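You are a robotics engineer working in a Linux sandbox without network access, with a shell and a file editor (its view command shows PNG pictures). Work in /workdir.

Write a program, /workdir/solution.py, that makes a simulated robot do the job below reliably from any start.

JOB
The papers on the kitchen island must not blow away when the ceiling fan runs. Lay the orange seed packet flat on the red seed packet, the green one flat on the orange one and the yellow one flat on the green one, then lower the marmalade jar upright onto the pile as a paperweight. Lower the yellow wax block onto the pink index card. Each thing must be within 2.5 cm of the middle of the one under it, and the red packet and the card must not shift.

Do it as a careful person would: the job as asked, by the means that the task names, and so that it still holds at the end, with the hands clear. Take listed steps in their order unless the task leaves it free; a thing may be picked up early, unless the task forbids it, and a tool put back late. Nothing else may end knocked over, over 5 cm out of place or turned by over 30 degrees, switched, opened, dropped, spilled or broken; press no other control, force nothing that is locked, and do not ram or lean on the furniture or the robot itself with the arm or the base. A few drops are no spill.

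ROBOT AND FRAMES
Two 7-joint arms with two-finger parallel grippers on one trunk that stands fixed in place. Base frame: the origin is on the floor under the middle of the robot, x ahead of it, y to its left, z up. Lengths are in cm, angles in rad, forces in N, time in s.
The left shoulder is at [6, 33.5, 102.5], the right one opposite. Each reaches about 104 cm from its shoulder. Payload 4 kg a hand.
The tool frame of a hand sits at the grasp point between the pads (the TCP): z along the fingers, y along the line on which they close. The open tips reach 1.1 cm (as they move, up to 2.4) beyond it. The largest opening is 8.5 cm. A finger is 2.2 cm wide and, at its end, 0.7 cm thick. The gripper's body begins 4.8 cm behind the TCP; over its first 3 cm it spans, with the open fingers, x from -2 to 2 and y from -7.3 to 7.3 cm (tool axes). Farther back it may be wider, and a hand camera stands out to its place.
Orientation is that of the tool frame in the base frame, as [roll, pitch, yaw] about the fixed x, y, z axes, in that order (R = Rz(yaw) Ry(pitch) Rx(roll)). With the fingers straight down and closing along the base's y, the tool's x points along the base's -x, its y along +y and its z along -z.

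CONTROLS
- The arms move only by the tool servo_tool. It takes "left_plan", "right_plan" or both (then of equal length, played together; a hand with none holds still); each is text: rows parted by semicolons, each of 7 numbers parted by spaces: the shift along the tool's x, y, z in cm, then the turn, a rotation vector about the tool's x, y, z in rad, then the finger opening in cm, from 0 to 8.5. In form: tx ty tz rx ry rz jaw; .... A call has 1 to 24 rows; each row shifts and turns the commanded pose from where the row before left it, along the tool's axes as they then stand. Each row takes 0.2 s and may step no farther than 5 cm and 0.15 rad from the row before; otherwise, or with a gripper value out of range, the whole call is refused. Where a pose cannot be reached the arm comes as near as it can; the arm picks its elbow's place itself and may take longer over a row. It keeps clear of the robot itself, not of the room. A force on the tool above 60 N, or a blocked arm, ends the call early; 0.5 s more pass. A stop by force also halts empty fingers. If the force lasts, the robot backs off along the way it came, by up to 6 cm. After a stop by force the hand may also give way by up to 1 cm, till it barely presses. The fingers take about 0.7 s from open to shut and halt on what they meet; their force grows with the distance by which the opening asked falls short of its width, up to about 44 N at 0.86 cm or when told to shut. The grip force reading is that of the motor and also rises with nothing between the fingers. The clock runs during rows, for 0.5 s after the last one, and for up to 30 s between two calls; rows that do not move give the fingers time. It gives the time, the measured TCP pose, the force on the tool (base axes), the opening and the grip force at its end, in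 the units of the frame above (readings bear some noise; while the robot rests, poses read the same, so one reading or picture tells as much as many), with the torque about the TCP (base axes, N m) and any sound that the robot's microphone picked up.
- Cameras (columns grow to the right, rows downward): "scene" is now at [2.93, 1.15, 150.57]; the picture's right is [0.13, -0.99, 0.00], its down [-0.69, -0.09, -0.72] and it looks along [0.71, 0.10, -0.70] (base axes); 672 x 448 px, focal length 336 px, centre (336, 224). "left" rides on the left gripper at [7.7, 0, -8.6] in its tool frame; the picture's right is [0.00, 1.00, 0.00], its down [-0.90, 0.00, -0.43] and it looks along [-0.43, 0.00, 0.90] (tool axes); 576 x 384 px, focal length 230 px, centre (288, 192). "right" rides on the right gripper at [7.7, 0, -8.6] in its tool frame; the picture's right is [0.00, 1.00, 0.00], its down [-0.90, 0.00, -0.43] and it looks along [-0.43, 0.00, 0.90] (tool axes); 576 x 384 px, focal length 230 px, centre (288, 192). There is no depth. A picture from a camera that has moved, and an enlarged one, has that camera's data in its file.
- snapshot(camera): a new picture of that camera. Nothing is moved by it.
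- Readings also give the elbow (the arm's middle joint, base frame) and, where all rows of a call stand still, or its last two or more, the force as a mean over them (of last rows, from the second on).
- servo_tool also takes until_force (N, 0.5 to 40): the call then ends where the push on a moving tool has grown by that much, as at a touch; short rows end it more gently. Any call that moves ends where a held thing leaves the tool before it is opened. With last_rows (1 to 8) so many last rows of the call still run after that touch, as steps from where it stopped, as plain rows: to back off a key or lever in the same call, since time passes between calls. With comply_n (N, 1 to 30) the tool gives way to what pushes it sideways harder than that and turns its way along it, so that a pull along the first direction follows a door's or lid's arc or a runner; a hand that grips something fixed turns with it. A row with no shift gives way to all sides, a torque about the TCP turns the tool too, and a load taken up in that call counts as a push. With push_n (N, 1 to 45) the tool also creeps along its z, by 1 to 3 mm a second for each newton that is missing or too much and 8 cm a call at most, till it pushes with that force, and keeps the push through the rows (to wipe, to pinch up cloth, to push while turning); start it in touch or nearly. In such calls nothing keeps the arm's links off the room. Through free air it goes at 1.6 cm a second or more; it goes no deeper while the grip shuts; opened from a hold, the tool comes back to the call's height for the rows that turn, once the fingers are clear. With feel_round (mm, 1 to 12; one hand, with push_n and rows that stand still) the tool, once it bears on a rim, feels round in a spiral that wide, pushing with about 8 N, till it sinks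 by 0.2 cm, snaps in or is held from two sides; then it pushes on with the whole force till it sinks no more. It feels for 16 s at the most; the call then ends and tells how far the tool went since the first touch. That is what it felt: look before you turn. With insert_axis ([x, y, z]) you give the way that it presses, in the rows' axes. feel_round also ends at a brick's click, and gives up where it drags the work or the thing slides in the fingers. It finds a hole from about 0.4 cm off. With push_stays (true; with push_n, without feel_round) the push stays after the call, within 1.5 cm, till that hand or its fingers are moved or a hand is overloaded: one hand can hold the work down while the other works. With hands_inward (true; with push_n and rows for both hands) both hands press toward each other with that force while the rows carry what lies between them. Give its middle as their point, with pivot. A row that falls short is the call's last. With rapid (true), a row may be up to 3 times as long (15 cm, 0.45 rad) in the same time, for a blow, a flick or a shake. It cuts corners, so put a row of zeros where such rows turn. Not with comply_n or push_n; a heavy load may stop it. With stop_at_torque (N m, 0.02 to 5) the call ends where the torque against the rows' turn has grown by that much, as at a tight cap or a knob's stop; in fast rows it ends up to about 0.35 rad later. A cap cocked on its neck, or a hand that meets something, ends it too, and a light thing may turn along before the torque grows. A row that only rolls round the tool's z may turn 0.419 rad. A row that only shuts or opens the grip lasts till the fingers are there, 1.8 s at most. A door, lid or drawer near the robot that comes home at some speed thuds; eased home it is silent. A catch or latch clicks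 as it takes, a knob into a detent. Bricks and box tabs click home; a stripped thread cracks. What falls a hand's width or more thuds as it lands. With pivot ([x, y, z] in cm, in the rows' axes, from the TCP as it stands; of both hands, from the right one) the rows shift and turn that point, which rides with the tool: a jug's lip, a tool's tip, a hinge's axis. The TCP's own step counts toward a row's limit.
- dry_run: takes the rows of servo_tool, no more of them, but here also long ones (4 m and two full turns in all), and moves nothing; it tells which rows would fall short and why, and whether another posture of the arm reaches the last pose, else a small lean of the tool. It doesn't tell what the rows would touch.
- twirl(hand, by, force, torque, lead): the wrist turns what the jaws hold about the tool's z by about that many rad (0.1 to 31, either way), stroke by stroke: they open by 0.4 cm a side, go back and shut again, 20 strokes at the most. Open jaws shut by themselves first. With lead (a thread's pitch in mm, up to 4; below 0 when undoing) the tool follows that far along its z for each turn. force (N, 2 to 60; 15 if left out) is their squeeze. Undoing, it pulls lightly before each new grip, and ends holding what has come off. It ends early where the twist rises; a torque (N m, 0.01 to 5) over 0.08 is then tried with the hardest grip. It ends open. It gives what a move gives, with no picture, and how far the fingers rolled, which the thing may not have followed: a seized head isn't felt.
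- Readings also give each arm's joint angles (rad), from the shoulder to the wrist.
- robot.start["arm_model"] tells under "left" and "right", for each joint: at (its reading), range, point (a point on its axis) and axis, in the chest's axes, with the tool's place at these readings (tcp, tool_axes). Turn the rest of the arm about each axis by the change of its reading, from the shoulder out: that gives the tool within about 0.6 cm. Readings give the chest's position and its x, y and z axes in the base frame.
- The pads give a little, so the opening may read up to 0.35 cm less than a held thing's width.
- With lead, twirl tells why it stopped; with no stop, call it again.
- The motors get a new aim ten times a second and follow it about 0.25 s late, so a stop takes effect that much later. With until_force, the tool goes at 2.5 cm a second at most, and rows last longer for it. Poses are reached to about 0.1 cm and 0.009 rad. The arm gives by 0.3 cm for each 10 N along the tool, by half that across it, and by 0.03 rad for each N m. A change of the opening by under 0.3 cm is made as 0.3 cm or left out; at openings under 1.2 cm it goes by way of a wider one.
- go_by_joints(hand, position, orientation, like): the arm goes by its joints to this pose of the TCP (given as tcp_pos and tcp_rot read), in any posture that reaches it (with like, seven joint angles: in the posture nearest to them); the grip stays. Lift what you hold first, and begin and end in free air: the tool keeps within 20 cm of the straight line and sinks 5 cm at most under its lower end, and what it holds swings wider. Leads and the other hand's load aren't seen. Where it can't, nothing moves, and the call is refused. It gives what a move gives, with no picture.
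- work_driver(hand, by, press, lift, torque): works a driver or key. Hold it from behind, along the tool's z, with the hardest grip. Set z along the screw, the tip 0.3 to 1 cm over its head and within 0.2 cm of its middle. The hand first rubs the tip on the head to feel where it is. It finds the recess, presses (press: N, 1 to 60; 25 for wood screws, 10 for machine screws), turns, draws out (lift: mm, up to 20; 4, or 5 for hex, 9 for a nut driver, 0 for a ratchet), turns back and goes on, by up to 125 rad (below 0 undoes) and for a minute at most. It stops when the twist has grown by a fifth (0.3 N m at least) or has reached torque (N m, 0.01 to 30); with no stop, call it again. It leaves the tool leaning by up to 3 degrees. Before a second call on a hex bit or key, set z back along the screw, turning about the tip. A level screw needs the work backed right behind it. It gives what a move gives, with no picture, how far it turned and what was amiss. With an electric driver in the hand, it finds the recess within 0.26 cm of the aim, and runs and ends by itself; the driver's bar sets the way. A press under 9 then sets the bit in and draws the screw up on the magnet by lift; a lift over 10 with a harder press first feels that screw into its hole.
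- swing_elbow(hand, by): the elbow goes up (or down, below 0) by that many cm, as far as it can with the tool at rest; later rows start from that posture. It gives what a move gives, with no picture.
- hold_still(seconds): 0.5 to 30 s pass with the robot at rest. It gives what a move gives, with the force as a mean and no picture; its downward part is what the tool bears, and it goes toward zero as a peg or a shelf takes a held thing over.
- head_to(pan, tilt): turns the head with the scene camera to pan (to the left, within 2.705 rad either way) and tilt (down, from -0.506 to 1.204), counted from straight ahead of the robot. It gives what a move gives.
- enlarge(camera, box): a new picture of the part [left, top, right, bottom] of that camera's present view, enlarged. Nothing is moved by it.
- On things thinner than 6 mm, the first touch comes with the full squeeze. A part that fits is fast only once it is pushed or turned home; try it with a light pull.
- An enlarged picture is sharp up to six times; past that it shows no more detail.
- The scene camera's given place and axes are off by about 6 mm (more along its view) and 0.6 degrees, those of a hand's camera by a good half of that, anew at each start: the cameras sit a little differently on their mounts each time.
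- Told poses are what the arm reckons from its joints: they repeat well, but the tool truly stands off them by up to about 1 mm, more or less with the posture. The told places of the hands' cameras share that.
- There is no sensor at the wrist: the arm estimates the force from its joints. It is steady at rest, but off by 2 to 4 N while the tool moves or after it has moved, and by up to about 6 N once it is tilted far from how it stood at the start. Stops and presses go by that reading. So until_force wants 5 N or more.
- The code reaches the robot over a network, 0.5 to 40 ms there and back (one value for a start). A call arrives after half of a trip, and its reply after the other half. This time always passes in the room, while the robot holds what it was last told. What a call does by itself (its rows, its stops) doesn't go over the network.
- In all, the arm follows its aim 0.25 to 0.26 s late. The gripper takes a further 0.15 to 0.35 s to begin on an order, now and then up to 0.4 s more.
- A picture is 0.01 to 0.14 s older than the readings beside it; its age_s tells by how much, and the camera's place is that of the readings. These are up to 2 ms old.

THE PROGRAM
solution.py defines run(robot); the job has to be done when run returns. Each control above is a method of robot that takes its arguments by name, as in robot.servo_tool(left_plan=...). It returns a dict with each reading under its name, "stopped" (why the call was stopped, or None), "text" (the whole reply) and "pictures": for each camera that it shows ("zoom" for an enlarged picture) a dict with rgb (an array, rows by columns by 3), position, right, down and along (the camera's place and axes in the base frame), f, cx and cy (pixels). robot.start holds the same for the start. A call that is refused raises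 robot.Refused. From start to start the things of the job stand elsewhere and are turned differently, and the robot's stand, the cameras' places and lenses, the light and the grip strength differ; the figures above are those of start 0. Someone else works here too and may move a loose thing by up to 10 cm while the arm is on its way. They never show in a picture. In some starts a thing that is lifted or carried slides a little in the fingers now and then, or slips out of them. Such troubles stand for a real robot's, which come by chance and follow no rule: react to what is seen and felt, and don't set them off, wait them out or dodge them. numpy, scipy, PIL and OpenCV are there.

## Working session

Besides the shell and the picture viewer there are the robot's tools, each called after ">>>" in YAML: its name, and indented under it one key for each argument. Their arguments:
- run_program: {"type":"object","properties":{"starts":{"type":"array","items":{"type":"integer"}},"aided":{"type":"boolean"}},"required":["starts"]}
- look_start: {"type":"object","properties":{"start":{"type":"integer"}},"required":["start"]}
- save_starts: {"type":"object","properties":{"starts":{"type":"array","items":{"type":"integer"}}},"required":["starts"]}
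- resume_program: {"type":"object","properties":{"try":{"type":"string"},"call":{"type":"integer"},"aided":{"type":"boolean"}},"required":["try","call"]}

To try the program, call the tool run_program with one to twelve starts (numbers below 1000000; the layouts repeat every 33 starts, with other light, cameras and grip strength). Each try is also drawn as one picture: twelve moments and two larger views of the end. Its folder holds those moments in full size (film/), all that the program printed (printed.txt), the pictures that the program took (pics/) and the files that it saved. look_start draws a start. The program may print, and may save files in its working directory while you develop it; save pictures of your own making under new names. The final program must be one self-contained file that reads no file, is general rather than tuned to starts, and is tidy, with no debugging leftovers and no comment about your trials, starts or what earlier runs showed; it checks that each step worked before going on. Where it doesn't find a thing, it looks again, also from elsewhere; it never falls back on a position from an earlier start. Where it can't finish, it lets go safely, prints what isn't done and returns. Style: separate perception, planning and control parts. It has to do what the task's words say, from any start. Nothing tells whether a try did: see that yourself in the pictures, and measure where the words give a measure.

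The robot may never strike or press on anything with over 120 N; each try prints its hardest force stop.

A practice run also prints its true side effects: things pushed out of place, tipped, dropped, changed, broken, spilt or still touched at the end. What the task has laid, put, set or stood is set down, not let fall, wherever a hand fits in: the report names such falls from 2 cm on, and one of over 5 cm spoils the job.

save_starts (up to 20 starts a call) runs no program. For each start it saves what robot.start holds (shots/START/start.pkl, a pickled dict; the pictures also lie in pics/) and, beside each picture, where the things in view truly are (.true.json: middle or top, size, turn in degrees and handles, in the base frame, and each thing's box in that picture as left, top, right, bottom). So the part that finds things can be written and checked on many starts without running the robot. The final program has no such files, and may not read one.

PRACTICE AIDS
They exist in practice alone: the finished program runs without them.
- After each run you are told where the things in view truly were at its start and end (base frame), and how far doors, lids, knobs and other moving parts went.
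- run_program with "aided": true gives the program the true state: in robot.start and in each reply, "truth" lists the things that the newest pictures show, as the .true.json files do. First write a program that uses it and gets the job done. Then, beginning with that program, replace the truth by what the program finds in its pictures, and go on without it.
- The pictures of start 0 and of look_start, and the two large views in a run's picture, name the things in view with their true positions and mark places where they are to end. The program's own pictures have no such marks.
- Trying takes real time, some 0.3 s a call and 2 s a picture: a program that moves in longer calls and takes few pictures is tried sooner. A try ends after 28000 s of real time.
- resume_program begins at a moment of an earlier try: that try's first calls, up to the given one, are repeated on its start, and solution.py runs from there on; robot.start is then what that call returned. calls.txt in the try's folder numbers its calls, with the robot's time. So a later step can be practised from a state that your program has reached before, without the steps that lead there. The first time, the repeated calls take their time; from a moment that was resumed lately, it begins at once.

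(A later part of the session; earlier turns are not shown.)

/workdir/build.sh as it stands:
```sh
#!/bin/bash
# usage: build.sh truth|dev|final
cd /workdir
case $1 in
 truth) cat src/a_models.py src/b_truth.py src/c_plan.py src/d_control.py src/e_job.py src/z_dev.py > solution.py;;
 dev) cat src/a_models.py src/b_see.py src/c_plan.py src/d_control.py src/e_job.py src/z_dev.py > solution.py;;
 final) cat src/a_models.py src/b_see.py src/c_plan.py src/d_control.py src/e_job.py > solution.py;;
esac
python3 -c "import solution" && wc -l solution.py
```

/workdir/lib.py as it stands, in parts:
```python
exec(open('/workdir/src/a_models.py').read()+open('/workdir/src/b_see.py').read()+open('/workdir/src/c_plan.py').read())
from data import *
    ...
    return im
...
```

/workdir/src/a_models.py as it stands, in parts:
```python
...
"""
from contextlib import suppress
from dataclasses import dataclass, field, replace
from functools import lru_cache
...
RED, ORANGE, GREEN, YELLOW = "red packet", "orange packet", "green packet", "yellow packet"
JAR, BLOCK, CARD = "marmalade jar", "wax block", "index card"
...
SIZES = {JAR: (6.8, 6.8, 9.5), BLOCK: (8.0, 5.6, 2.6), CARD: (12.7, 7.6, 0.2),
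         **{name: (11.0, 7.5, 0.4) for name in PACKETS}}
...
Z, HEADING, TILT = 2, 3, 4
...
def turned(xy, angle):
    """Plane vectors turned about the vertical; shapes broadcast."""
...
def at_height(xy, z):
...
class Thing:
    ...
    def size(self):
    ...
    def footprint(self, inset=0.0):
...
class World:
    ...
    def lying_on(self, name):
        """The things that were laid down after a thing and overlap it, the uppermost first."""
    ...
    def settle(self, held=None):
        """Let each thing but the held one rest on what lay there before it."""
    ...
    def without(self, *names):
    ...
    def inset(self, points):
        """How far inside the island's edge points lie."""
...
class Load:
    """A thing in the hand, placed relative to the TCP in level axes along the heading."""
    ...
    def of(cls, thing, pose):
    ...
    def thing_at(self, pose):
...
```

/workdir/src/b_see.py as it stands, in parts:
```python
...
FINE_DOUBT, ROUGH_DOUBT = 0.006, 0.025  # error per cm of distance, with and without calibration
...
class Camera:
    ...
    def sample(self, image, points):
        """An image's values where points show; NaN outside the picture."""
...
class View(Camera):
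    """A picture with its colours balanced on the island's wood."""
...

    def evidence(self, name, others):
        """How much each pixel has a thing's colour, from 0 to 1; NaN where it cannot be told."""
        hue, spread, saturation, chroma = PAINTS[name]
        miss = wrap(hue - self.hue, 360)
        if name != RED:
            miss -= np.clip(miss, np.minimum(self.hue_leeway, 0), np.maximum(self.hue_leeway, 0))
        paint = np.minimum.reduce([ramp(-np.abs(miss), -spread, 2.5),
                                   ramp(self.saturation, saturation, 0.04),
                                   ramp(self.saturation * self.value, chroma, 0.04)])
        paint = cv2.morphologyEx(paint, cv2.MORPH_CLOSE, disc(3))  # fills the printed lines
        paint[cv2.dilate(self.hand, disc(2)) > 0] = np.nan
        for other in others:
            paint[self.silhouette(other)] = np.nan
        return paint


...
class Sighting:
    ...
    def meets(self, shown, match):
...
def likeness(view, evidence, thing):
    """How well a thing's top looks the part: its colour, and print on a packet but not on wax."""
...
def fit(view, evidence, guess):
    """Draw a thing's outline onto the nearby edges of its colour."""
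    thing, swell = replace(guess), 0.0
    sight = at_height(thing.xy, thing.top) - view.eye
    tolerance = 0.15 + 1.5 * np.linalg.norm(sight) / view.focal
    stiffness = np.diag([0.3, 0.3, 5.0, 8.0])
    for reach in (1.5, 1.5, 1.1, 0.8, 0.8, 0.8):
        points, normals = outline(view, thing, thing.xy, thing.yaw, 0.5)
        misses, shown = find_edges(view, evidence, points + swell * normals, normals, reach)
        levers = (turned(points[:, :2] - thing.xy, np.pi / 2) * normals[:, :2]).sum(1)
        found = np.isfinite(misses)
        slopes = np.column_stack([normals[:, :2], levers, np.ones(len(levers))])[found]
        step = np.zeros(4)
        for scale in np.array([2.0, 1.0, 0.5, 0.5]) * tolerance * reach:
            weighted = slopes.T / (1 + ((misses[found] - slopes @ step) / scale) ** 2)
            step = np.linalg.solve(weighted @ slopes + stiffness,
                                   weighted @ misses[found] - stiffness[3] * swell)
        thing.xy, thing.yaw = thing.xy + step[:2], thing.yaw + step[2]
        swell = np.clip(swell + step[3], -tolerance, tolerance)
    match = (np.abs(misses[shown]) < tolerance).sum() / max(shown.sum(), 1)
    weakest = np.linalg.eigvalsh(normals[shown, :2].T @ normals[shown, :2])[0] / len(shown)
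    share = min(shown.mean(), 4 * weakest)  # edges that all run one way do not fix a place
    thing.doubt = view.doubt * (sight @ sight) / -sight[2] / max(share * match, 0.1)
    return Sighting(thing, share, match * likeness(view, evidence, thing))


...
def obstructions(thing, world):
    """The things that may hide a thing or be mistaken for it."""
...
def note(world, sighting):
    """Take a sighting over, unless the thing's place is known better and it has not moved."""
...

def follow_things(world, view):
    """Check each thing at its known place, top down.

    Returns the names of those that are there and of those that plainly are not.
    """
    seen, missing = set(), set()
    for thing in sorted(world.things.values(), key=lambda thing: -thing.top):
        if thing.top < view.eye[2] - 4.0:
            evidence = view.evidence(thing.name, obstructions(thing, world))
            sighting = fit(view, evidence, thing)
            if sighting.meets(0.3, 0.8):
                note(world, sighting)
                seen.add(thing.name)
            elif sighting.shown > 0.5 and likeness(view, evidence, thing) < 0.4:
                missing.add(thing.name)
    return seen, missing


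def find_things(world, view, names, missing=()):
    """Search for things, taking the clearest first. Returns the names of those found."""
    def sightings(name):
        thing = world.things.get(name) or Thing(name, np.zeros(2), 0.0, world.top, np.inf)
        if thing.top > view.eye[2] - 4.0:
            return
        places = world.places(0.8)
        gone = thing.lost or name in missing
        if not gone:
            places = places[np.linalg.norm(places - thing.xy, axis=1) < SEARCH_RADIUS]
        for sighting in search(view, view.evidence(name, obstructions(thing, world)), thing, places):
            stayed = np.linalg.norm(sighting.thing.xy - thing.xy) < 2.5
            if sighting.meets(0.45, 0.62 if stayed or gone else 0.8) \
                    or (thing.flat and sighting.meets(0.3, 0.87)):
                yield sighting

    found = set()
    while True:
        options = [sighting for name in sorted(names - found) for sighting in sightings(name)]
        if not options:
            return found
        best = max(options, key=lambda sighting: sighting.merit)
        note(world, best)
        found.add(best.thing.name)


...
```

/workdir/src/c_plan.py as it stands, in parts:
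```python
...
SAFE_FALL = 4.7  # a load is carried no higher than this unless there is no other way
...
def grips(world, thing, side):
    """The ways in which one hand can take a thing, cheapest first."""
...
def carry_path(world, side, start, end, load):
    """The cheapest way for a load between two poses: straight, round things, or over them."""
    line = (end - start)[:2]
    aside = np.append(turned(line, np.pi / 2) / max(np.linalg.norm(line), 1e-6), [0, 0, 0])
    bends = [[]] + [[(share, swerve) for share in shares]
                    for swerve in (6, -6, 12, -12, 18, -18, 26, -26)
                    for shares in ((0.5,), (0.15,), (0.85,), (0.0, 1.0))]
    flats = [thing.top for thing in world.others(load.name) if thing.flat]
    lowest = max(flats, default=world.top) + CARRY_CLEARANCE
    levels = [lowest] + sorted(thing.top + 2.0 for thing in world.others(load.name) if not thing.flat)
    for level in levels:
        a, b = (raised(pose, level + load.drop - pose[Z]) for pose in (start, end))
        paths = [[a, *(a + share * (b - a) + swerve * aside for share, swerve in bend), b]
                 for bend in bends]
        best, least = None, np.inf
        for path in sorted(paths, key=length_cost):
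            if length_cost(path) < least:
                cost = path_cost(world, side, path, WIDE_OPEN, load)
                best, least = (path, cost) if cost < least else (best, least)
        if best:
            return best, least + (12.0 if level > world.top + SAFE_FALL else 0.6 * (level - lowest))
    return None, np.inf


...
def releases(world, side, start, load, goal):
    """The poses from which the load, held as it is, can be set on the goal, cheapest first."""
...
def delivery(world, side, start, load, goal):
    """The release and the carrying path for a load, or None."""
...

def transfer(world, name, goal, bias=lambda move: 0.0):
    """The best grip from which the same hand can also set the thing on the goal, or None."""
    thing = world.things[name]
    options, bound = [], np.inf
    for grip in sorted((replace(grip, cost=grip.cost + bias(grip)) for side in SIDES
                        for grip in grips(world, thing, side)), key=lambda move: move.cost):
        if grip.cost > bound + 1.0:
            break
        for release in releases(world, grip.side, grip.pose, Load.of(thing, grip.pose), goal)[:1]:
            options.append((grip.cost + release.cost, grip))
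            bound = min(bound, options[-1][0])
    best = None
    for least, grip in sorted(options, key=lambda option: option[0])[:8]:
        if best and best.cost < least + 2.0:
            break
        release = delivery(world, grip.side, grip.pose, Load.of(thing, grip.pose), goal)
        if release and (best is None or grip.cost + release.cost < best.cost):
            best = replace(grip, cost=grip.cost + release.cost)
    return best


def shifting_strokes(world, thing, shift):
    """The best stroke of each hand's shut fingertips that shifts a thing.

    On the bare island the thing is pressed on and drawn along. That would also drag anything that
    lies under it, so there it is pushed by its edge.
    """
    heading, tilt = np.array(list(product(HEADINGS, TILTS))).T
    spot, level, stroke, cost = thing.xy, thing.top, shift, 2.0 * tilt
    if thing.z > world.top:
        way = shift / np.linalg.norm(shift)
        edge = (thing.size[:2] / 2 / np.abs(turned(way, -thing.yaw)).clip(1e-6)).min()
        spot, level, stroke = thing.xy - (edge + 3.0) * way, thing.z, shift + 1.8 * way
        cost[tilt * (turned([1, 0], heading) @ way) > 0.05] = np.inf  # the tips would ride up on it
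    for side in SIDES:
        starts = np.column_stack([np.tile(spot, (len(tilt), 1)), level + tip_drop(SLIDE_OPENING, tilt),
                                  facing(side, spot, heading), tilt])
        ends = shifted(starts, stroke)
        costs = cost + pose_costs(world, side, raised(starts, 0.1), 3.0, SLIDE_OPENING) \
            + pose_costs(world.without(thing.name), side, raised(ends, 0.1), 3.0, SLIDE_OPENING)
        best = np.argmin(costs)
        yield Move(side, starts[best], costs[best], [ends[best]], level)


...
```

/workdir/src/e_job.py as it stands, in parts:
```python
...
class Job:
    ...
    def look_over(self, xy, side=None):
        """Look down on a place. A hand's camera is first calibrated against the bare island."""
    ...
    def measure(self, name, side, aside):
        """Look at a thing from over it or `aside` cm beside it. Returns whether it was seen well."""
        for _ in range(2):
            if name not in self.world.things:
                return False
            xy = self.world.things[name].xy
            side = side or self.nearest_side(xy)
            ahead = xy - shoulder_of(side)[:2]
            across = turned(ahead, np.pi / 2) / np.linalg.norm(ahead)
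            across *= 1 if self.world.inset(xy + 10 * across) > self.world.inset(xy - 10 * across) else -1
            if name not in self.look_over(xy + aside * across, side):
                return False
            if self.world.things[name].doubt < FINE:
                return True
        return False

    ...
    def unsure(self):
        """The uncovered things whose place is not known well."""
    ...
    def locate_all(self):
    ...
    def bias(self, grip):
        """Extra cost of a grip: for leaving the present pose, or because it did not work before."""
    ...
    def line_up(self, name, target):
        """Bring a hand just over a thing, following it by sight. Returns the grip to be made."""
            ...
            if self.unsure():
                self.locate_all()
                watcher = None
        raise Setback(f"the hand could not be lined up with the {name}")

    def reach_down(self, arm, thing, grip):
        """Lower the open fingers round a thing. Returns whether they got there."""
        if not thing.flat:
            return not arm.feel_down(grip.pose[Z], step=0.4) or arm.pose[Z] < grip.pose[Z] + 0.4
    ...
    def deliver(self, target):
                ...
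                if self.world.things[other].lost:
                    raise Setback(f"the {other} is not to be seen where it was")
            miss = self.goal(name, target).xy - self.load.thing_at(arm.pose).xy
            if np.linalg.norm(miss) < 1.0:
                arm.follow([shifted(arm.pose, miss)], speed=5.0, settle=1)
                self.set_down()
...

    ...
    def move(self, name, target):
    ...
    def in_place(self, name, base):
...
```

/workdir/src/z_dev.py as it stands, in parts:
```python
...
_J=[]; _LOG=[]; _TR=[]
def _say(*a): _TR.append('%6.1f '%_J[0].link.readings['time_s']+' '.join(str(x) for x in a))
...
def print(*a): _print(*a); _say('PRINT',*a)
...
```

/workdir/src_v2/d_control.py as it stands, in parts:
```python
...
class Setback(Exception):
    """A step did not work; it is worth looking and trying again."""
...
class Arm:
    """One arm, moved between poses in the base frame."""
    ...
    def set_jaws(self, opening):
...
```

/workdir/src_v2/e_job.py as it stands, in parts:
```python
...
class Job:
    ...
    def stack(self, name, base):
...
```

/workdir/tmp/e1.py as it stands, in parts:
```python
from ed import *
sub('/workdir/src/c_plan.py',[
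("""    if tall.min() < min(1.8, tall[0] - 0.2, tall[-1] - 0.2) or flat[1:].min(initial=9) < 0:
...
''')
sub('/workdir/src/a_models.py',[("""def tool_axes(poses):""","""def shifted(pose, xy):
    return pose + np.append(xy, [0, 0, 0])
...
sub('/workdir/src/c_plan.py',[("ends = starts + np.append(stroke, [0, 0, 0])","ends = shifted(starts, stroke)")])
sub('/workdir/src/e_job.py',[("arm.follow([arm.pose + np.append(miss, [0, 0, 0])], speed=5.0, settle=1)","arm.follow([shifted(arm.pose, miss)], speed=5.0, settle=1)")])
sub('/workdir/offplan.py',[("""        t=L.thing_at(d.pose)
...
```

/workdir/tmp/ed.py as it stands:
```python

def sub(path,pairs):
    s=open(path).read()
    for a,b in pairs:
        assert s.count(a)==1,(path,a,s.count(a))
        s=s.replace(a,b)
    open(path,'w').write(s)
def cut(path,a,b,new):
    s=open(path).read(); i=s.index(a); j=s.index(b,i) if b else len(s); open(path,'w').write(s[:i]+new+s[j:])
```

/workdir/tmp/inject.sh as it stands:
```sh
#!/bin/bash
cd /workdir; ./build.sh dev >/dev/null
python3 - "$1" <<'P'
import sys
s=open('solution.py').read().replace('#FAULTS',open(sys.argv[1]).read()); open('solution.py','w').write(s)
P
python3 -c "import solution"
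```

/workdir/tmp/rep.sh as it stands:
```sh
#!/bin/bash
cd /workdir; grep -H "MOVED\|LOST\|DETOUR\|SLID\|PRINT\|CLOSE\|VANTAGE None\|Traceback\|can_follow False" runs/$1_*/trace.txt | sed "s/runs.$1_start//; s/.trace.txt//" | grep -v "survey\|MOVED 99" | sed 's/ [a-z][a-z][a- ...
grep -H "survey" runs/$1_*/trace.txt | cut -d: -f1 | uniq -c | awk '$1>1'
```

```bash
cd /workdir; cat > tmp/e2.py <<'E'
from ed import *
cut('/workdir/src/c_plan.py','def transfer(','def shifting_strokes(','''def transfer(world, name, goal, bias=lambda move: 0.0):
    """The best grip from which the same hand can also set the thing on the goal, or None."""
    thing = world.things[name]
    candidates = [replace(grip, cost=grip.cost + bias(grip))
                  for side in SIDES for grip in grips(world, thing, side)]
    best, tried = None, Counter()
    for grip in sorted(candidates, key=lambda move: move.cost):
        if best and best.cost < grip.cost + 0.5:
            break
        load, lean = Load.of(thing, grip.pose), (grip.side, grip.pose[TILT])
        nearest = releases(world, grip.side, grip.pose, load, goal)[:1] if tried[lean] < 2 else []
        if nearest and (best is None or grip.cost + nearest[0].cost + 0.5 < best.cost):
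            tried[lean] += 1
            release = delivery(world, grip.side, grip.pose, load, goal)
            if release and (best is None or grip.cost + release.cost < best.cost):
                best = replace(grip, cost=grip.cost + release.cost)
    return best


''')
sub('/workdir/src/c_plan.py',[("""            return best, least + (12.0 if level > world.top + SAFE_FALL else 0.6 * (level - lowest))
""","""            return best, least + 3.0 * (level > lowest) + 9.0 * (level > world.top + SAFE_FALL)
""")])
sub('/workdir/src/a_models.py',[("from contextlib import suppress\n","from collections import Counter\nfrom contextlib import suppress\n")])
E
cp src/c_plan.py tmp/c_plan_before.py; export OMP_NUM_THREADS=1; python3 offplan.py plain 1 > tmp/p0.txt; cd tmp && python3 e2.py && cd .. && ./build.sh dev && time python3 offplan.py plain 1 > tmp/p1.txt; diff tmp/p0.txt tmp/p1.txt | cut -c1-200
```

```text
1694 solution.py
4c4
< 3/0 0s ora l c2.2 t20 o0 v6| gre l c1.5 t20 o0 v4| yel l c4.8 t45 o0 v6| mar l c1.5 t25 o0 v4| wax r c5.6 t35 o0 v4|
---
> 3/0 1s ora l c2.2 t20 o0 v6| gre l c1.5 t20 o0 v4| yel l c4.8 t45 o0 v6| mar l c1.5 t25 o0 v4| wax r c5.6 t35 o0 v4|
7c7
< 6/0 0s ora l c0.8 t0 o0 v4| gre l c0.7 t0 o0 v4| TIGHT0.8 TIGHT0.8 yel r c6.4 t35 o-5 v6| mar l c1.1 t15 o0 v0| wax r c1.2 t15 o0 v4|
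---
> 6/0 1s ora l c0.8 t0 o0 v4| gre l c0.7 t0 o0 v4| TIGHT0.8 TIGHT0.8 yel r c6.4 t35 o-5 v6| mar l c1.1 t15 o0 v0| wax r c1.2 t15 o0 v4|
13,14c13,14
< 12/0 0s ora l c1.0 t0 o0 v4| gre l c2.1 t25 o0 v6| yel r c4.3 t0 o-5 v6| mar r c0.6 t0 o0 v4| wax r c0.6 t0 o0 v4|
< 13/0 0s ora l c1.4 t10 o0 v4| gre l c1.9 t25 o0 v6| yel r c3.5 t25 o1 v4| mar r c2.7 t40 o0 v10| wax r c2.0 t10 o0 v4|
---
> 12/0 0s ora l c1.0 t0 o0 v4| gre l c2.1 t25 o0 v6| yel r c4.3 t0 o-4 v6| mar r c0.6 t0 o0 v0| wax r c0.6 t0 o0 v4|
> 13/0 0s ora l c1.4 t10 o0 v4| gre l c1.9 t25 o0 v6| yel r c3.3 t20 o3 v4| mar r c2.7 t40 o0 v10| wax r c2.0 t10 o0 v4|
16c16
< 15/0 1s ora l c1.1 t0 o1 v4| gre l c1.1 t10 o0 v4| yel r c3.5 t15 o0 HIGH4.6 v6| mar r c1.0 t10 o0 v4| wax r c1.3 t0 o0 v4|
---
> 15/0 2s ora l c1.1 t0 o1 v4| gre l c1.1 t10 o0 v4| yel r c5.8 t15 o0 HIGH4.6 v6| mar r c1.0 t10 o0 v4| wax r c1.3 t0 o0 v4|
19,20c19,20
< 18/0 0s ora l c1.0 t0 o0 v4| gre l c0.9 t0 o0 v4| yel l c2.6 t30 o0 v4| mar l c1.7 t30 o0 v6| wax r c2.4 t35 o0 v6|
< 19/0 0s ora l c0.7 t0 o0 v4| gre r c3.7 t30 o5 v4| yel r c0.7 t0 o0 v4| mar l c1.2 t15 o0 v4| wax r c1.1 t0 o0 v4|
---
> 18/0 1s ora l c1.0 t0 o0 v4| gre l c0.9 t0 o0 v4| yel l c2.6 t30 o0 v4| mar l c1.7 t30 o0 v6| wax r c2.4 t35 o0 v6|
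> 19/0 1s ora l c0.7 t0 o0 v4| gre r c3.7 t30 o5 v4| yel r c0.7 t0 o0 v4| mar l c1.2 t15 o0 v4| wax r c1.1 t0 o0 v4|
22c22
< 21/0 0s ora r c0.5 t0 o0 v4| gre l c1.3 t15 o0 v4| yel r c1.0 t0 o0 v4| mar r c1.4 t20 o0 v4| wax r c0.6 t0 o0 v4|
---
> 21/0 0s ora l c0.5 t0 o0 v4| gre l c1.3 t15 o0 v4| yel r c1.0 t0 o0 v4| mar r c1.4 t20 o0 v4| wax r c0.6 t0 o0 v4|
24c24
< 23/0 0s ora l c1.0 t0 o0 v4| gre l c0.9 t0 o0 v4| yel r c2.6 t0 o0 v4| mar r c1.6 t25 o0 v4| wax r c0.8 t0 o0 v4|
---
> 23/0 1s ora l c1.0 t0 o0 v4| gre l c0.9 t0 o0 v4| yel r c2.6 t0 o0 v4| mar r c1.6 t25 o0 v4| wax r c0.8 t0 o0 v4|
26,28c26,28
< 25/0 3s (16.4) mar>spot l c1.0 t0 o-0| ora l c0.6 t0 o0 v4| gre l c0.7 t0 o0 v4| yel l c0.5 t0 o0 v4| mar r c0.7 t0 o0 v0| wax r c1.3 t0 o0 v4|
< 26/0 0s ora l c2.3 t0 o1 v4| gre l c1.9 t15 o0 v6| yel r c3.4 t15 o0 v4| mar l c1.1 t15 o0 v4| wax r c0.9 t0 o0 v4|
< 27/0 0s ora l c1.2 t0 o0 v4| gre l c1.7 t10 o0 v4| yel r c2.4 t25 o0 v4| mar l c2.4 t35 o0 v8| wax l c2.6 t30 o0 v4|
---
> 25/0 5s (16.4) mar>spot l c1.0 t0 o-0| ora l c0.6 t0 o0 v4| gre l c0.7 t0 o0 v4| yel l c0.5 t0 o0 v4| mar r c0.7 t0 o0 v0| wax r c1.3 t0 o0 v4|
> 26/0 1s ora l c2.3 t0 o1 v4| gre l c1.9 t15 o0 v6| yel r c3.4 t15 o0 v4| mar l c1.1 t15 o0 v4| wax r c0.9 t0 o0 v4|
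> 27/0 0s ora l c1.2 t0 o0 v4| gre l c1.7 t10 o0 v4| yel r c2.4 t25 o0 v4| mar l c2.4 t35 o0 v8| wax r c2.6 t15 o0 v6|
32c32
< 31/0 0s ora l c0.9 t0 o0 v4| gre l c0.9 t0 o0 v4| yel l c2.4 t0 o0 v4| mar l c0.7 t0 o-0 v0| wax l c0.5 t0 o0 v4|
---
> 31/0 1s ora l c0.9 t0 o0 v4| gre l c0.9 t0 o0 v4| yel l c2.4 t0 o0 v4| mar l c0.7 t0 o-0 v0| wax l c0.5 t0 o0 v4|
real	0m32.545s
user	1m3.210s
sys	0m0.274s
```

```bash
cd /workdir; cat > tmp/faults_base.py <<'E'
_dl=Job.deliver
_did=set()
def _rng(s,k): return np.random.default_rng(int(abs(s.link.robot.start['left_tcp_pos'][0]*1000+s.link.robot.start['right_tcp_pos'][1]*77))+k)
def _deliver(s,target):
    name=s.load.name
    if target in SIZES and name not in _did:
        _did.add(name); rng=_rng(s,list(SIZES).index(name)); T=s.world.things
        group=[CARD] if name==BLOCK else [RED]+[n for n in s.done]
        for _ in range(100):
            off=turned([rng.uniform(3,10),0],rng.uniform(0,7)); t=replace(T[target],xy=T[target].xy+off)
            if s.world.inset(t.footprint()).min()>0 and min(o.gap(t.footprint()).min() for o in T.values() if o.name not in group and o.name!=name)>1: 
                for n in group: T[n].xy=T[n].xy+off
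                _say('FAULT base',target,off); break
    return _dl(s,target)
Job.deliver=_deliver
_gl=Arm.glide
def _glide(a,path,speed,settle=0):
    r=_gl(a,path,speed,settle); s=_J[0]
    if s.load and s.load.name==JAR and 'slid' not in _did and YELLOW in s.done and speed==12.0:
        gap=s.world.things[YELLOW].gap(s.load.thing_at(a.pose).xy)
        if gap<_rng(s,9).uniform(-2,3):
            _did.add('slid'); _say('FAULT jar at gap %.1f'%gap); o=a.opening; a.set_jaws(7.1); a.set_jaws(o)
    return r
Arm.glide=_glide
E
tmp/inject.sh tmp/faults_base.py; sed -i 's/"MOVED\\|LOST/"FAULT\\|MOVED\\|LOST/' tmp/rep.sh; cat tmp/rep.sh | head -3 | cut -c1-120
```

```text
#!/bin/bash
cd /workdir; grep -H "FAULT\|MOVED\|LOST\|DETOUR\|SLID\|PRINT\|CLOSE\|VANTAGE None\|Traceback\|can_follow False" runs/$1
grep -H "survey" runs/$1_*/trace.txt | cut -d: -f1 | uniq -c | awk '$1>1'
```

>>> run_program:
  starts: [4,8,10,14,22,23]

```text
start 4: the program ran to its end; ended at 295 s after 192 calls; force stops 0; side effects: tomato seed packet was pushed out of place; picture: runs/017_start4/film.png
truly, at the start (base frame, cm): carrot seed packet middle [57.4, 25.2, 88.2], turned -90.0 degrees; tomato seed packet middle [50.4, 2.7, 88.2], turned -174.0 degrees; bean seed packet middle [84.4, 29.8, 88.2], turned -90.0 degrees; corn seed packet middle [61.1, -1.8, 88.2], turned -90.0 degrees; marmalade jar middle [74.6, -2.0, 92.7], turned -104.0 degrees; beeswax block middle [83.1, -28.9, 89.3], turned -70.0 degrees; batch card middle [50.6, -16.1, 88.1], turned 31.0 degrees
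truly, at the end (base frame, cm): carrot seed packet middle [66.4, -24.8, 88.6], turned 90.0 degrees; tomato seed packet middle [66.4, -24.8, 88.2], turned 90.0 degrees; bean seed packet middle [66.6, -24.8, 89.0], turned 90.0 degrees; corn seed packet middle [73.1, 17.5, 88.2], turned -88.0 degrees; marmalade jar middle [74.6, -2.0, 92.7], turned -104.0 degrees; beeswax block middle [83.1, -28.9, 89.3], turned -70.0 degrees; batch card middle [50.6, -16.1, 88.1], turned 31.0 degrees
Setback: the red packet is not to be seen where it was
Setback: the orange packet is not to be seen where it was
Setback: the yellow packet slipped out of the fingers
Setback: the orange packet is not to be seen where it was
Giving up: the red packet is not to be found
Not done: the orange packet is not on the red packet
Not done: the green packet is not on the orange packet
Not done: the yellow packet is not on the green packet
Not done: the marmalade jar is not on the yellow packet
Not done: the wax block is not on the index card

start 8: the program ran to its end; ended at 218 s after 144 calls; force stops 0; side effects: tomato seed packet was pushed out of place; picture: runs/017_start8/film.png
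truly, at the start (base frame, cm): carrot seed packet middle [64.9, 17.3, 88.2], turned -90.0 degrees; tomato seed packet middle [76.6, 14.2, 88.2], turned -101.0 degrees; bean seed packet middle [77.9, 35.6, 88.2], turned -90.0 degrees; corn seed packet middle [76.3, -6.9, 88.2], turned -90.0 degrees; marmalade jar middle [88.9, 11.7, 92.7], turned -37.0 degrees; beeswax block middle [75.5, -32.2, 89.3], turned -140.0 degrees; batch card middle [59.9, -29.9, 88.1], turned -110.0 degrees
truly, at the end (base frame, cm): carrot seed packet middle [56.6, 18.1, 88.6], turned -91.0 degrees; tomato seed packet middle [56.8, 18.1, 88.2], turned -91.0 degrees; bean seed packet middle [56.5, 18.1, 89.0], turned -90.0 degrees; corn seed packet middle [62.6, 0.2, 88.2], turned -90.0 degrees; marmalade jar middle [88.9, 11.7, 92.7], turned -37.0 degrees; beeswax block middle [75.5, -32.2, 89.3], turned -140.0 degrees; batch card middle [59.9, -29.9, 88.1], turned -110.0 degrees
Setback: there is no free way for the yellow packet
Giving up: the orange packet is not to be found
Not done: the orange packet is not on the red packet
Not done: the green packet is not on the orange packet
Not done: the yellow packet is not on the green packet
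Not done: the marmalade jar is not on the yellow packet
Not done: the wax block is not on the index card

start 10: the program ran to its end; ended at 223 s after 141 calls; force stops 0; side effects: tomato seed packet was pushed out of place; picture: runs/017_start10/film.png
truly, at the start (base frame, cm): carrot seed packet middle [64.4, 27.6, 88.2], turned -90.0 degrees; tomato seed packet middle [65.3, 12.1, 88.2], turned -119.0 degrees; bean seed packet middle [80.6, 28.9, 88.2], turned -90.0 degrees; corn seed packet middle [70.8, -19.4, 88.2], turned -90.0 degrees; marmalade jar middle [81.3, 10.6, 92.7], turned -105.0 degrees; beeswax block middle [83.7, -26.9, 89.3], turned 40.0 degrees; batch card middle [59.9, -5.6, 88.1], turned -19.0 degrees
truly, at the end (base frame, cm): carrot seed packet middle [55.0, -19.9, 88.6], turned -90.0 degrees; tomato seed packet middle [55.2, -20.0, 88.2], turned -89.0 degrees; bean seed packet middle [73.0, 28.1, 88.2], turned -90.0 degrees; corn seed packet middle [70.8, -19.4, 88.2], turned -90.0 degrees; marmalade jar middle [81.3, 10.6, 92.7], turned -105.0 degrees; beeswax block middle [83.7, -26.9, 89.3], turned 40.0 degrees; batch card middle [59.9, -5.6, 88.1], turned -19.0 degrees
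Setback: the red packet is not to be seen where it was
Giving up: the red packet is not to be found
Not done: the orange packet is not on the red packet
Not done: the green packet is not on the orange packet
Not done: the yellow packet is not on the green packet
Not done: the marmalade jar is not on the yellow packet
Not done: the wax block is not on the index card

start 14: the program ran to its end; ended at 211 s after 124 calls; force stops 0; side effects: tomato seed packet was pushed out of place; picture: runs/017_start14/film.png
truly, at the start (base frame, cm): carrot seed packet middle [28.3, 36.6, 88.2], turned -90.0 degrees; tomato seed packet middle [31.7, 12.0, 88.2], turned 107.0 degrees; bean seed packet middle [54.0, 35.0, 88.2], turned -90.0 degrees; corn seed packet middle [48.6, -7.7, 88.2], turned -90.0 degrees; marmalade jar middle [49.4, 9.3, 92.7], turned 108.0 degrees; beeswax block middle [43.0, -27.4, 89.3], turned -97.0 degrees; batch card middle [31.2, -18.4, 88.1], turned -79.0 degrees
truly, at the end (base frame, cm): carrot seed packet middle [59.8, 16.4, 88.6], turned -90.0 degrees; tomato seed packet middle [59.9, 16.3, 88.2], turned 91.0 degrees; bean seed packet middle [53.4, 28.2, 88.2], turned -90.0 degrees; corn seed packet middle [48.6, -7.7, 88.2], turned -90.0 degrees; marmalade jar middle [49.4, 9.3, 92.7], turned 108.0 degrees; beeswax block middle [43.0, -27.4, 89.3], turned -97.0 degrees; batch card middle [31.2, -18.4, 88.1], turned -79.0 degrees
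Setback: the orange packet is not to be seen where it was
Setback: the red packet is not to be seen where it was
Giving up: the red packet is not to be found
Not done: the orange packet is not on the red packet
Not done: the green packet is not on the orange packet
Not done: the yellow packet is not on the green packet
Not done: the marmalade jar is not on the yellow packet
Not done: the wax block is not on the index card

start 22: the program ran to its end; ended at 620 s after 414 calls; force stops 0; side effects: none; picture: runs/017_start22/film.png
truly, at the start (base frame, cm): carrot seed packet middle [62.6, 27.1, 88.2], turned -90.0 degrees; tomato seed packet middle [58.6, 12.1, 88.2], turned -64.0 degrees; bean seed packet middle [91.0, 29.2, 88.2], turned -90.0 degrees; corn seed packet middle [83.5, -24.3, 88.2], turned -90.0 degrees; marmalade jar middle [88.4, 2.3, 92.7], turned 34.0 degrees; beeswax block middle [69.5, -30.1, 89.3], turned 60.0 degrees; batch card middle [60.5, -12.3, 88.1], turned -105.0 degrees
truly, at the end (base frame, cm): carrot seed packet middle [62.9, 2.4, 88.2], turned -64.0 degrees; tomato seed packet middle [58.6, 11.6, 88.2], turned -64.0 degrees; bean seed packet middle [63.3, 2.7, 88.6], turned -63.0 degrees; corn seed packet middle [78.9, -13.4, 88.2], turned -90.0 degrees; marmalade jar middle [88.4, 2.3, 92.7], turned 34.0 degrees; beeswax block middle [69.5, -30.1, 89.3], turned 60.0 degrees; batch card middle [60.5, -12.3, 88.1], turned -105.0 degrees
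Setback: the orange packet is not to be seen where it was
Setback: the red packet is not to be seen where it was
Setback: the red packet is not to be seen where it was
Setback: the red packet is not to be seen where it was
Setback: there is no free way for the yellow packet
Setback: the orange packet is not to be seen where it was
Setback: the orange packet is not to be seen where it was
Setback: the orange packet is not to be seen where it was
Setback: the orange packet is not to be seen where it was
Setback: the orange packet is not to be seen where it was
Setback: the orange packet is not to be seen where it was
Giving up: the orange packet is not to be found
Not done: the green packet is not on the orange packet
Not done: the yellow packet is not on the green packet
Not done: the marmalade jar is not on the yellow packet
Not done: the wax block is not on the index card

start 23: the program ran to its end; ended at 211 s after 136 calls; force stops 0; side effects: tomato seed packet was pushed out of place; picture: runs/017_start23/film.png
truly, at the start (base frame, cm): carrot seed packet middle [48.4, 25.8, 88.2], turned -90.0 degrees; tomato seed packet middle [52.6, 4.6, 88.2], turned 141.0 degrees; bean seed packet middle [60.8, 16.0, 88.2], turned -90.0 degrees; corn seed packet middle [71.9, -30.3, 88.2], turned -90.0 degrees; marmalade jar middle [78.5, -14.4, 92.7], turned -175.0 degrees; beeswax block middle [65.1, -15.5, 89.3], turned 108.0 degrees; batch card middle [48.8, -24.7, 88.1], turned -46.0 degrees
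truly, at the end (base frame, cm): carrot seed packet middle [62.4, 34.1, 88.6], turned -90.0 degrees; tomato seed packet middle [62.4, 34.1, 88.2], turned 90.0 degrees; bean seed packet middle [47.2, 34.2, 88.2], turned -90.0 degrees; corn seed packet middle [71.9, -30.3, 88.2], turned -90.0 degrees; marmalade jar middle [78.5, -14.4, 92.7], turned -175.0 degrees; beeswax block middle [65.1, -15.5, 89.3], turned 108.0 degrees; batch card middle [48.8, -24.7, 88.1], turned -46.0 degrees
Setback: the red packet is not to be seen where it was
Setback: the orange packet is not to be seen where it was
Setback: the red packet is not to be seen where it was
Giving up: the red packet is not to be found
Not done: the orange packet is not on the red packet
Not done: the green packet is not on the orange packet
Not done: the yellow packet is not on the green packet
Not done: the marmalade jar is not on the yellow packet
Not done: the wax block is not on the index card
```

```bash
cd /workdir; cat > tmp/e3.py <<'E'
from ed import *
cut('/workdir/src/b_see.py','def follow_things(','def find_things(','''def absent(view, evidence, thing):
    """Whether a fair part of a thing's top should show in a picture, and lacks its colour."""
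    inset = 0.5 + view.error_at(thing)
    if thing.name == JAR or 2 * inset > thing.size[1] - 2.0:
        return False
    grid = np.stack(np.meshgrid(*(np.arange(inset - half, half - inset, 0.5)
                                  for half in thing.size[:2] / 2)), -1)
    paint = view.sample(evidence, at_height(thing.xy + turned(grid, thing.yaw), thing.top))
    return np.isfinite(paint).sum() * 0.5 ** 2 > 7.0 and np.nanmean(paint) < 0.1


def follow_things(world, view):
    """Check each thing at its known place, top down.

    Returns the names of those that are there and of those that plainly are not.
    """
    seen, missing = set(), set()
    for thing in sorted(world.things.values(), key=lambda thing: -thing.top):
        if thing.top < view.eye[2] - 4.0:
            evidence = view.evidence(thing.name, obstructions(thing, world.without(*missing)))
            sighting = fit(view, evidence, thing)
            if sighting.meets(0.3, 0.8):
                note(world, sighting)
                seen.add(thing.name)
            elif absent(view, evidence, thing) \\
                    or (sighting.shown > 0.5 and likeness(view, evidence, thing) < 0.4):
                missing.add(thing.name)
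    return seen, missing


''')
sub('/workdir/src/b_see.py',[("""    def evidence(self, name, others):""","""    def error_at(self, thing):
        \"\"\"How far off a place read from this picture may be, at a thing.\"\"\"
        sight = at_height(thing.xy, thing.top) - self.eye
        return self.doubt * (sight @ sight) / -sight[2]

    def evidence(self, name, others):"""),
("""    sight = at_height(thing.xy, thing.top) - view.eye
    tolerance = 0.15 + 1.5 * np.linalg.norm(sight) / view.focal
""","""    tolerance = 0.15 + 1.5 * np.linalg.norm(at_height(thing.xy, thing.top) - view.eye) / view.focal
"""),
("    thing.doubt = view.doubt * (sight @ sight) / -sight[2] / max(share * match, 0.1)\n","    thing.doubt = view.error_at(thing) / max(share * match, 0.1)\n")])
sub('/workdir/src/e_job.py',[("""            if name not in self.look_over(xy + aside * across, side):
                return False
""","""            if name not in self.look_over(xy + aside * across, side):
                return name in self.done.values() and name not in self.unsure() \\
                    and bool(self.world.lying_on(name))
"""),
("""        self.locate_all()
        done = {}
""","""        self.locate_all()
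        for name, base in reversed(self.done.items()):
            if not self.in_place(name, base):  # was it moved alone, or with what lay under it?
                self.look_over(self.world.things[base].xy)
                self.locate_all()
        done = {}
"""),
("""                    raise Setback(f"the {other} is not to be seen where it was")
""","""                    raise Setback(f"the {other} is not to be seen where it was")
            if not all(self.in_place(*step) for step in self.done.items()):
                raise Setback("something that was in place has moved")
""")])
E
cd tmp; python3 e3.py; cd ..; ./build.sh dev; cat > tmp/ev4.py <<'E'
import sys; sys.path.insert(0,'.')
from lib import *
import glob
from multiprocessing import Pool
def one(d):
  L=pickle.load(open(f'{d}/log.pkl','rb')); out=[]
  for k,e in enumerate(L[:-1]):
    if e['cam']=='scene' or not e['world']['things']: continue
    w=World(e['world']['top'],e['world']['corners'],{m:Thing(**b) for m,b in e['world']['things'].items()})
    c=L[k+1]['cal'][e['cam']]
    v=View(dict(e['pic'],rgb=cv2.imdecode(e['png'],1)),w,FINE_DOUBT if c else ROUGH_DOUBT)
    if c: v.eye+=Rotation.from_euler('xyz',e['read'][e['cam']+'_tcp_rot']).as_matrix()@np.median(c,0)
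    old={n:t.xy.copy() for n,t in w.things.items()}
    seen,miss=follow_things(w,v)
    if miss:
        held=next(iter(e['loads'].values()))['name'] if e['loads'] else None
        found=find_things(w,v,set(SIZES)-seen,miss); w.settle(held)
        if found: seen,miss=follow_things(w,v)
        for n in miss-found: out.append('%s:%d:%s lost; next moved %.1f held %s'%(d[5:],k,n[:3],np.linalg.norm(L[k+1]['world']['things'][n]['xy']-old[n]),held))
  return out
if __name__=='__main__':
  for o in Pool(2).imap(one,sorted(sum([glob.glob(a) for a in sys.argv[1:]],[]))):
    for l in o: print(l,flush=True)
E
time OMP_NUM_THREADS=1 python3 tmp/ev4.py 'runs/009*' 'runs/014*' 'runs/015*' 'runs/016*'
```

```text
1717 solution.py
009_start86:30:wax lost; next moved 0.0 held None
real	0m53.050s
user	1m42.450s
sys	0m1.970s
```

```bash
cd /workdir; python3 tmp/vis.py 009_start86:30:wax; grep -B3 -A3 "#30 " runs/009_start86/trace.txt | cut -c1-170
```

```text
009_start86:30:wax Sighting(thing=Thing(name='wax block', xy=array([ 89.16, -21.87]), yaw=np.float64(1.1051181588718588), z=np.float64(88.0310769327837), doubt=np.float64(0.9071195754696652)), shown=np.float64(0.7962962962962963), match=np.float64(0.0)) likeness 0.0 []
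 196.7 jump r (80.22 -23.18 18.03 h8 t25) err [ 0.01  0.06 -0.02] F [0.6, -2.8, -0.9] w 8.48 g 0
 196.7 look #29 r wax*(0.2) ind*(0.2) red(0.4) ora(0.4) gre(0.3) yel*(0.4) mar(0.3)
 199.2 glide 1 r (89.16 -21.87 6.05 h55 t45) err [-0.02 -0.02 -0.01] F [0.2, -0.9, 0.0] w 8.48 g 0 
 199.2 look #30 r wax(LOST) ind*(0.2) red(0.4) ora(0.4) gre(0.3) yel(0.4) mar(0.3)
 201.5 glide 1 r (80.25 -23.12 18.03 h8 t25) err [-0.    0.02  0.04] F [0.8, -1.8, -1.6] w 8.48 g 0 
 201.5 look #31 r wax*(0.2) MOVED 9.6 [ 81.74 -27.94] z0.0 ind*(0.2) red(0.4) ora(0.4) gre(0.3) yel*(0.4) mar(0.3)
 202.9 glide 1 r (72.76 -28.60 18.03 h4 t25) err [-0.05  0.    0.05] F [1.9, -1.1, 1.2] w 8.48 g 0 
```

View /workdir/tmp/m.png

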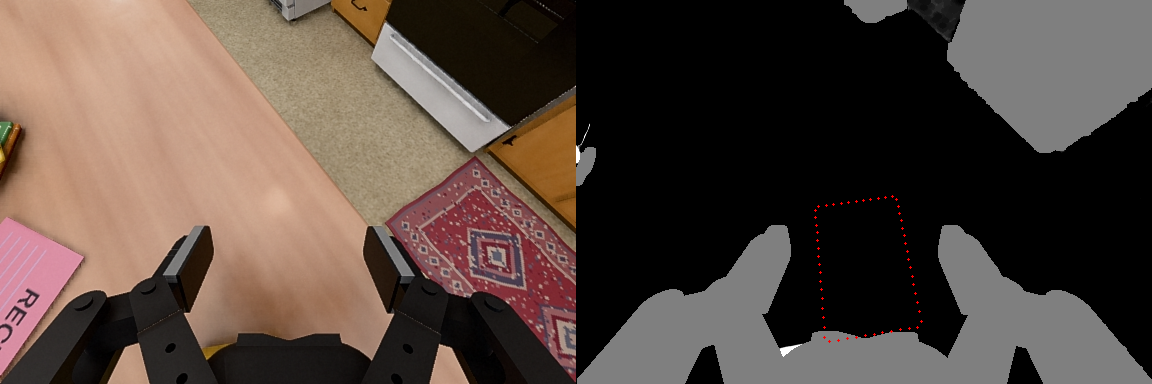

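```bash
cd /workdir; python3 - <<'E'
from tmp.ed import *
sub('src/e_job.py',[("""                return name in self.done.values() and name not in self.unsure() \\
                    and bool(self.world.lying_on(name))
""","""                return name in self.done.values() and bool(self.world.lying_on(name))
"""),('''        """Look at a thing from over it or `aside` cm beside it. Returns whether it was seen well."""
''','''        """Look at a thing from over it or `aside` cm beside it.

        Returns whether it was seen well, or turned out to be covered by what was set on it.
        """
''')])
E
tmp/inject.sh tmp/faults_base.py
```

```text
(no output)
```

>>> run_program:
  starts: [4,8,10,14,22,23]

```text
start 4: the program ran to its end; ended at 293 s after 199 calls; force stops 0; side effects: none; picture: runs/018_start4/film.png
truly, at the start (base frame, cm): carrot seed packet middle [57.4, 25.2, 88.2], turned -90.0 degrees; tomato seed packet middle [50.4, 2.7, 88.2], turned -174.0 degrees; bean seed packet middle [84.4, 29.8, 88.2], turned -90.0 degrees; corn seed packet middle [61.1, -1.8, 88.2], turned -90.0 degrees; marmalade jar middle [74.6, -2.0, 92.7], turned -104.0 degrees; beeswax block middle [83.1, -28.9, 89.3], turned -70.0 degrees; batch card middle [50.6, -16.1, 88.1], turned 31.0 degrees
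truly, at the end (base frame, cm): carrot seed packet middle [50.4, 2.7, 88.6], turned -174.0 degrees; tomato seed packet middle [50.5, 2.6, 88.2], turned -174.0 degrees; bean seed packet middle [50.4, 2.9, 89.0], turned -174.0 degrees; corn seed packet middle [50.4, 3.1, 89.4], turned -174.0 degrees; marmalade jar middle [50.2, 3.0, 94.3], turned -104.0 degrees; beeswax block middle [50.6, -16.2, 89.5], turned 31.0 degrees; batch card middle [50.6, -16.1, 88.1], turned 31.0 degrees
Setback: the orange packet slipped out of the fingers
Setback: the orange packet is not to be seen where it was

start 8: the program ran to its end; ended at 263 s after 186 calls; force stops 0; side effects: none; picture: runs/018_start8/film.png
truly, at the start (base frame, cm): carrot seed packet middle [64.9, 17.3, 88.2], turned -90.0 degrees; tomato seed packet middle [76.6, 14.2, 88.2], turned -101.0 degrees; bean seed packet middle [77.9, 35.6, 88.2], turned -90.0 degrees; corn seed packet middle [76.3, -6.9, 88.2], turned -90.0 degrees; marmalade jar middle [88.9, 11.7, 92.7], turned -37.0 degrees; beeswax block middle [75.5, -32.2, 89.3], turned -140.0 degrees; batch card middle [59.9, -29.9, 88.1], turned -110.0 degrees
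truly, at the end (base frame, cm): carrot seed packet middle [76.4, 14.1, 88.6], turned -101.0 degrees; tomato seed packet middle [76.7, 14.1, 88.2], turned -101.0 degrees; bean seed packet middle [76.5, 14.1, 89.0], turned -101.0 degrees; corn seed packet middle [76.0, 14.4, 89.4], turned -98.0 degrees; marmalade jar middle [75.8, 14.5, 94.3], turned -23.0 degrees; beeswax block middle [59.9, -30.0, 89.5], turned -110.0 degrees; batch card middle [59.9, -29.9, 88.1], turned -110.0 degrees
Setback: the marmalade jar slid down in the fingers

start 10: the program ran to its end; ended at 334 s after 221 calls; force stops 0; side effects: none; picture: runs/018_start10/film.png
truly, at the start (base frame, cm): carrot seed packet middle [64.4, 27.6, 88.2], turned -90.0 degrees; tomato seed packet middle [65.3, 12.1, 88.2], turned -119.0 degrees; bean seed packet middle [80.6, 28.9, 88.2], turned -90.0 degrees; corn seed packet middle [70.8, -19.4, 88.2], turned -90.0 degrees; marmalade jar middle [81.3, 10.6, 92.7], turned -105.0 degrees; beeswax block middle [83.7, -26.9, 89.3], turned 40.0 degrees; batch card middle [59.9, -5.6, 88.1], turned -19.0 degrees
truly, at the end (base frame, cm): carrot seed packet middle [65.4, 12.3, 88.6], turned -119.0 degrees; tomato seed packet middle [65.4, 12.1, 88.2], turned -119.0 degrees; bean seed packet middle [65.1, 12.4, 89.0], turned -119.0 degrees; corn seed packet middle [65.0, 12.3, 89.4], turned -90.0 degrees; marmalade jar middle [64.9, 12.3, 94.3], turned -91.0 degrees; beeswax block middle [59.8, -5.6, 89.5], turned -20.0 degrees; batch card middle [59.9, -5.6, 88.1], turned -19.0 degrees
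Setback: something that was in place has moved
Setback: there is no free way for the yellow packet

start 14: the program ran to its end; ended at 288 s after 188 calls; force stops 0; side effects: none; picture: runs/018_start14/film.png
truly, at the start (base frame, cm): carrot seed packet middle [28.3, 36.6, 88.2], turned -90.0 degrees; tomato seed packet middle [31.7, 12.0, 88.2], turned 107.0 degrees; bean seed packet middle [54.0, 35.0, 88.2], turned -90.0 degrees; corn seed packet middle [48.6, -7.7, 88.2], turned -90.0 degrees; marmalade jar middle [49.4, 9.3, 92.7], turned 108.0 degrees; beeswax block middle [43.0, -27.4, 89.3], turned -97.0 degrees; batch card middle [31.2, -18.4, 88.1], turned -79.0 degrees
truly, at the end (base frame, cm): carrot seed packet middle [31.7, 12.1, 88.6], turned -73.0 degrees; tomato seed packet middle [31.8, 11.9, 88.2], turned 107.0 degrees; bean seed packet middle [31.4, 12.2, 89.0], turned -73.0 degrees; corn seed packet middle [31.3, 12.4, 89.4], turned -74.0 degrees; marmalade jar middle [31.3, 12.4, 94.3], turned 109.0 degrees; beeswax block middle [31.3, -18.5, 89.5], turned -79.0 degrees; batch card middle [31.2, -18.4, 88.1], turned -79.0 degrees
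Setback: the orange packet is not to be seen where it was

start 22: the program ran to its end; ended at 339 s after 224 calls; force stops 0; side effects: none; picture: runs/018_start22/film.png
truly, at the start (base frame, cm): carrot seed packet middle [62.6, 27.1, 88.2], turned -90.0 degrees; tomato seed packet middle [58.6, 12.1, 88.2], turned -64.0 degrees; bean seed packet middle [91.0, 29.2, 88.2], turned -90.0 degrees; corn seed packet middle [83.5, -24.3, 88.2], turned -90.0 degrees; marmalade jar middle [88.4, 2.3, 92.7], turned 34.0 degrees; beeswax block middle [69.5, -30.1, 89.3], turned 60.0 degrees; batch card middle [60.5, -12.3, 88.1], turned -105.0 degrees
truly, at the end (base frame, cm): carrot seed packet middle [58.6, 12.1, 88.6], turned -64.0 degrees; tomato seed packet middle [58.7, 12.1, 88.2], turned -64.0 degrees; bean seed packet middle [58.6, 12.0, 89.0], turned -64.0 degrees; corn seed packet middle [58.6, 11.9, 89.4], turned -64.0 degrees; marmalade jar middle [58.6, 11.7, 94.3], turned 34.0 degrees; beeswax block middle [60.5, -12.3, 89.5], turned 75.0 degrees; batch card middle [60.5, -12.3, 88.1], turned -105.0 degrees
Setback: the orange packet is not to be seen where it was
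Setback: the yellow packet is not to be seen where it was

start 23: the program ran to its end; ended at 339 s after 237 calls; force stops 0; side effects: none; picture: runs/018_start23/film.png
truly, at the start (base frame, cm): carrot seed packet middle [48.4, 25.8, 88.2], turned -90.0 degrees; tomato seed packet middle [52.6, 4.6, 88.2], turned 141.0 degrees; bean seed packet middle [60.8, 16.0, 88.2], turned -90.0 degrees; corn seed packet middle [71.9, -30.3, 88.2], turned -90.0 degrees; marmalade jar middle [78.5, -14.4, 92.7], turned -175.0 degrees; beeswax block middle [65.1, -15.5, 89.3], turned 108.0 degrees; batch card middle [48.8, -24.7, 88.1], turned -46.0 degrees
truly, at the end (base frame, cm): carrot seed packet middle [52.7, 4.7, 88.6], turned -39.0 degrees; tomato seed packet middle [52.7, 4.6, 88.2], turned 141.0 degrees; bean seed packet middle [52.6, 4.6, 89.0], turned -39.0 degrees; corn seed packet middle [52.7, 4.4, 89.4], turned -39.0 degrees; marmalade jar middle [52.5, 4.3, 94.3], turned -177.0 degrees; beeswax block middle [48.9, -24.6, 89.5], turned 134.0 degrees; batch card middle [48.8, -24.7, 88.1], turned -47.0 degrees
Setback: the red packet is not to be seen where it was
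Setback: the orange packet is not to be seen where it was
Setback: the yellow packet slipped out of the fingers
```

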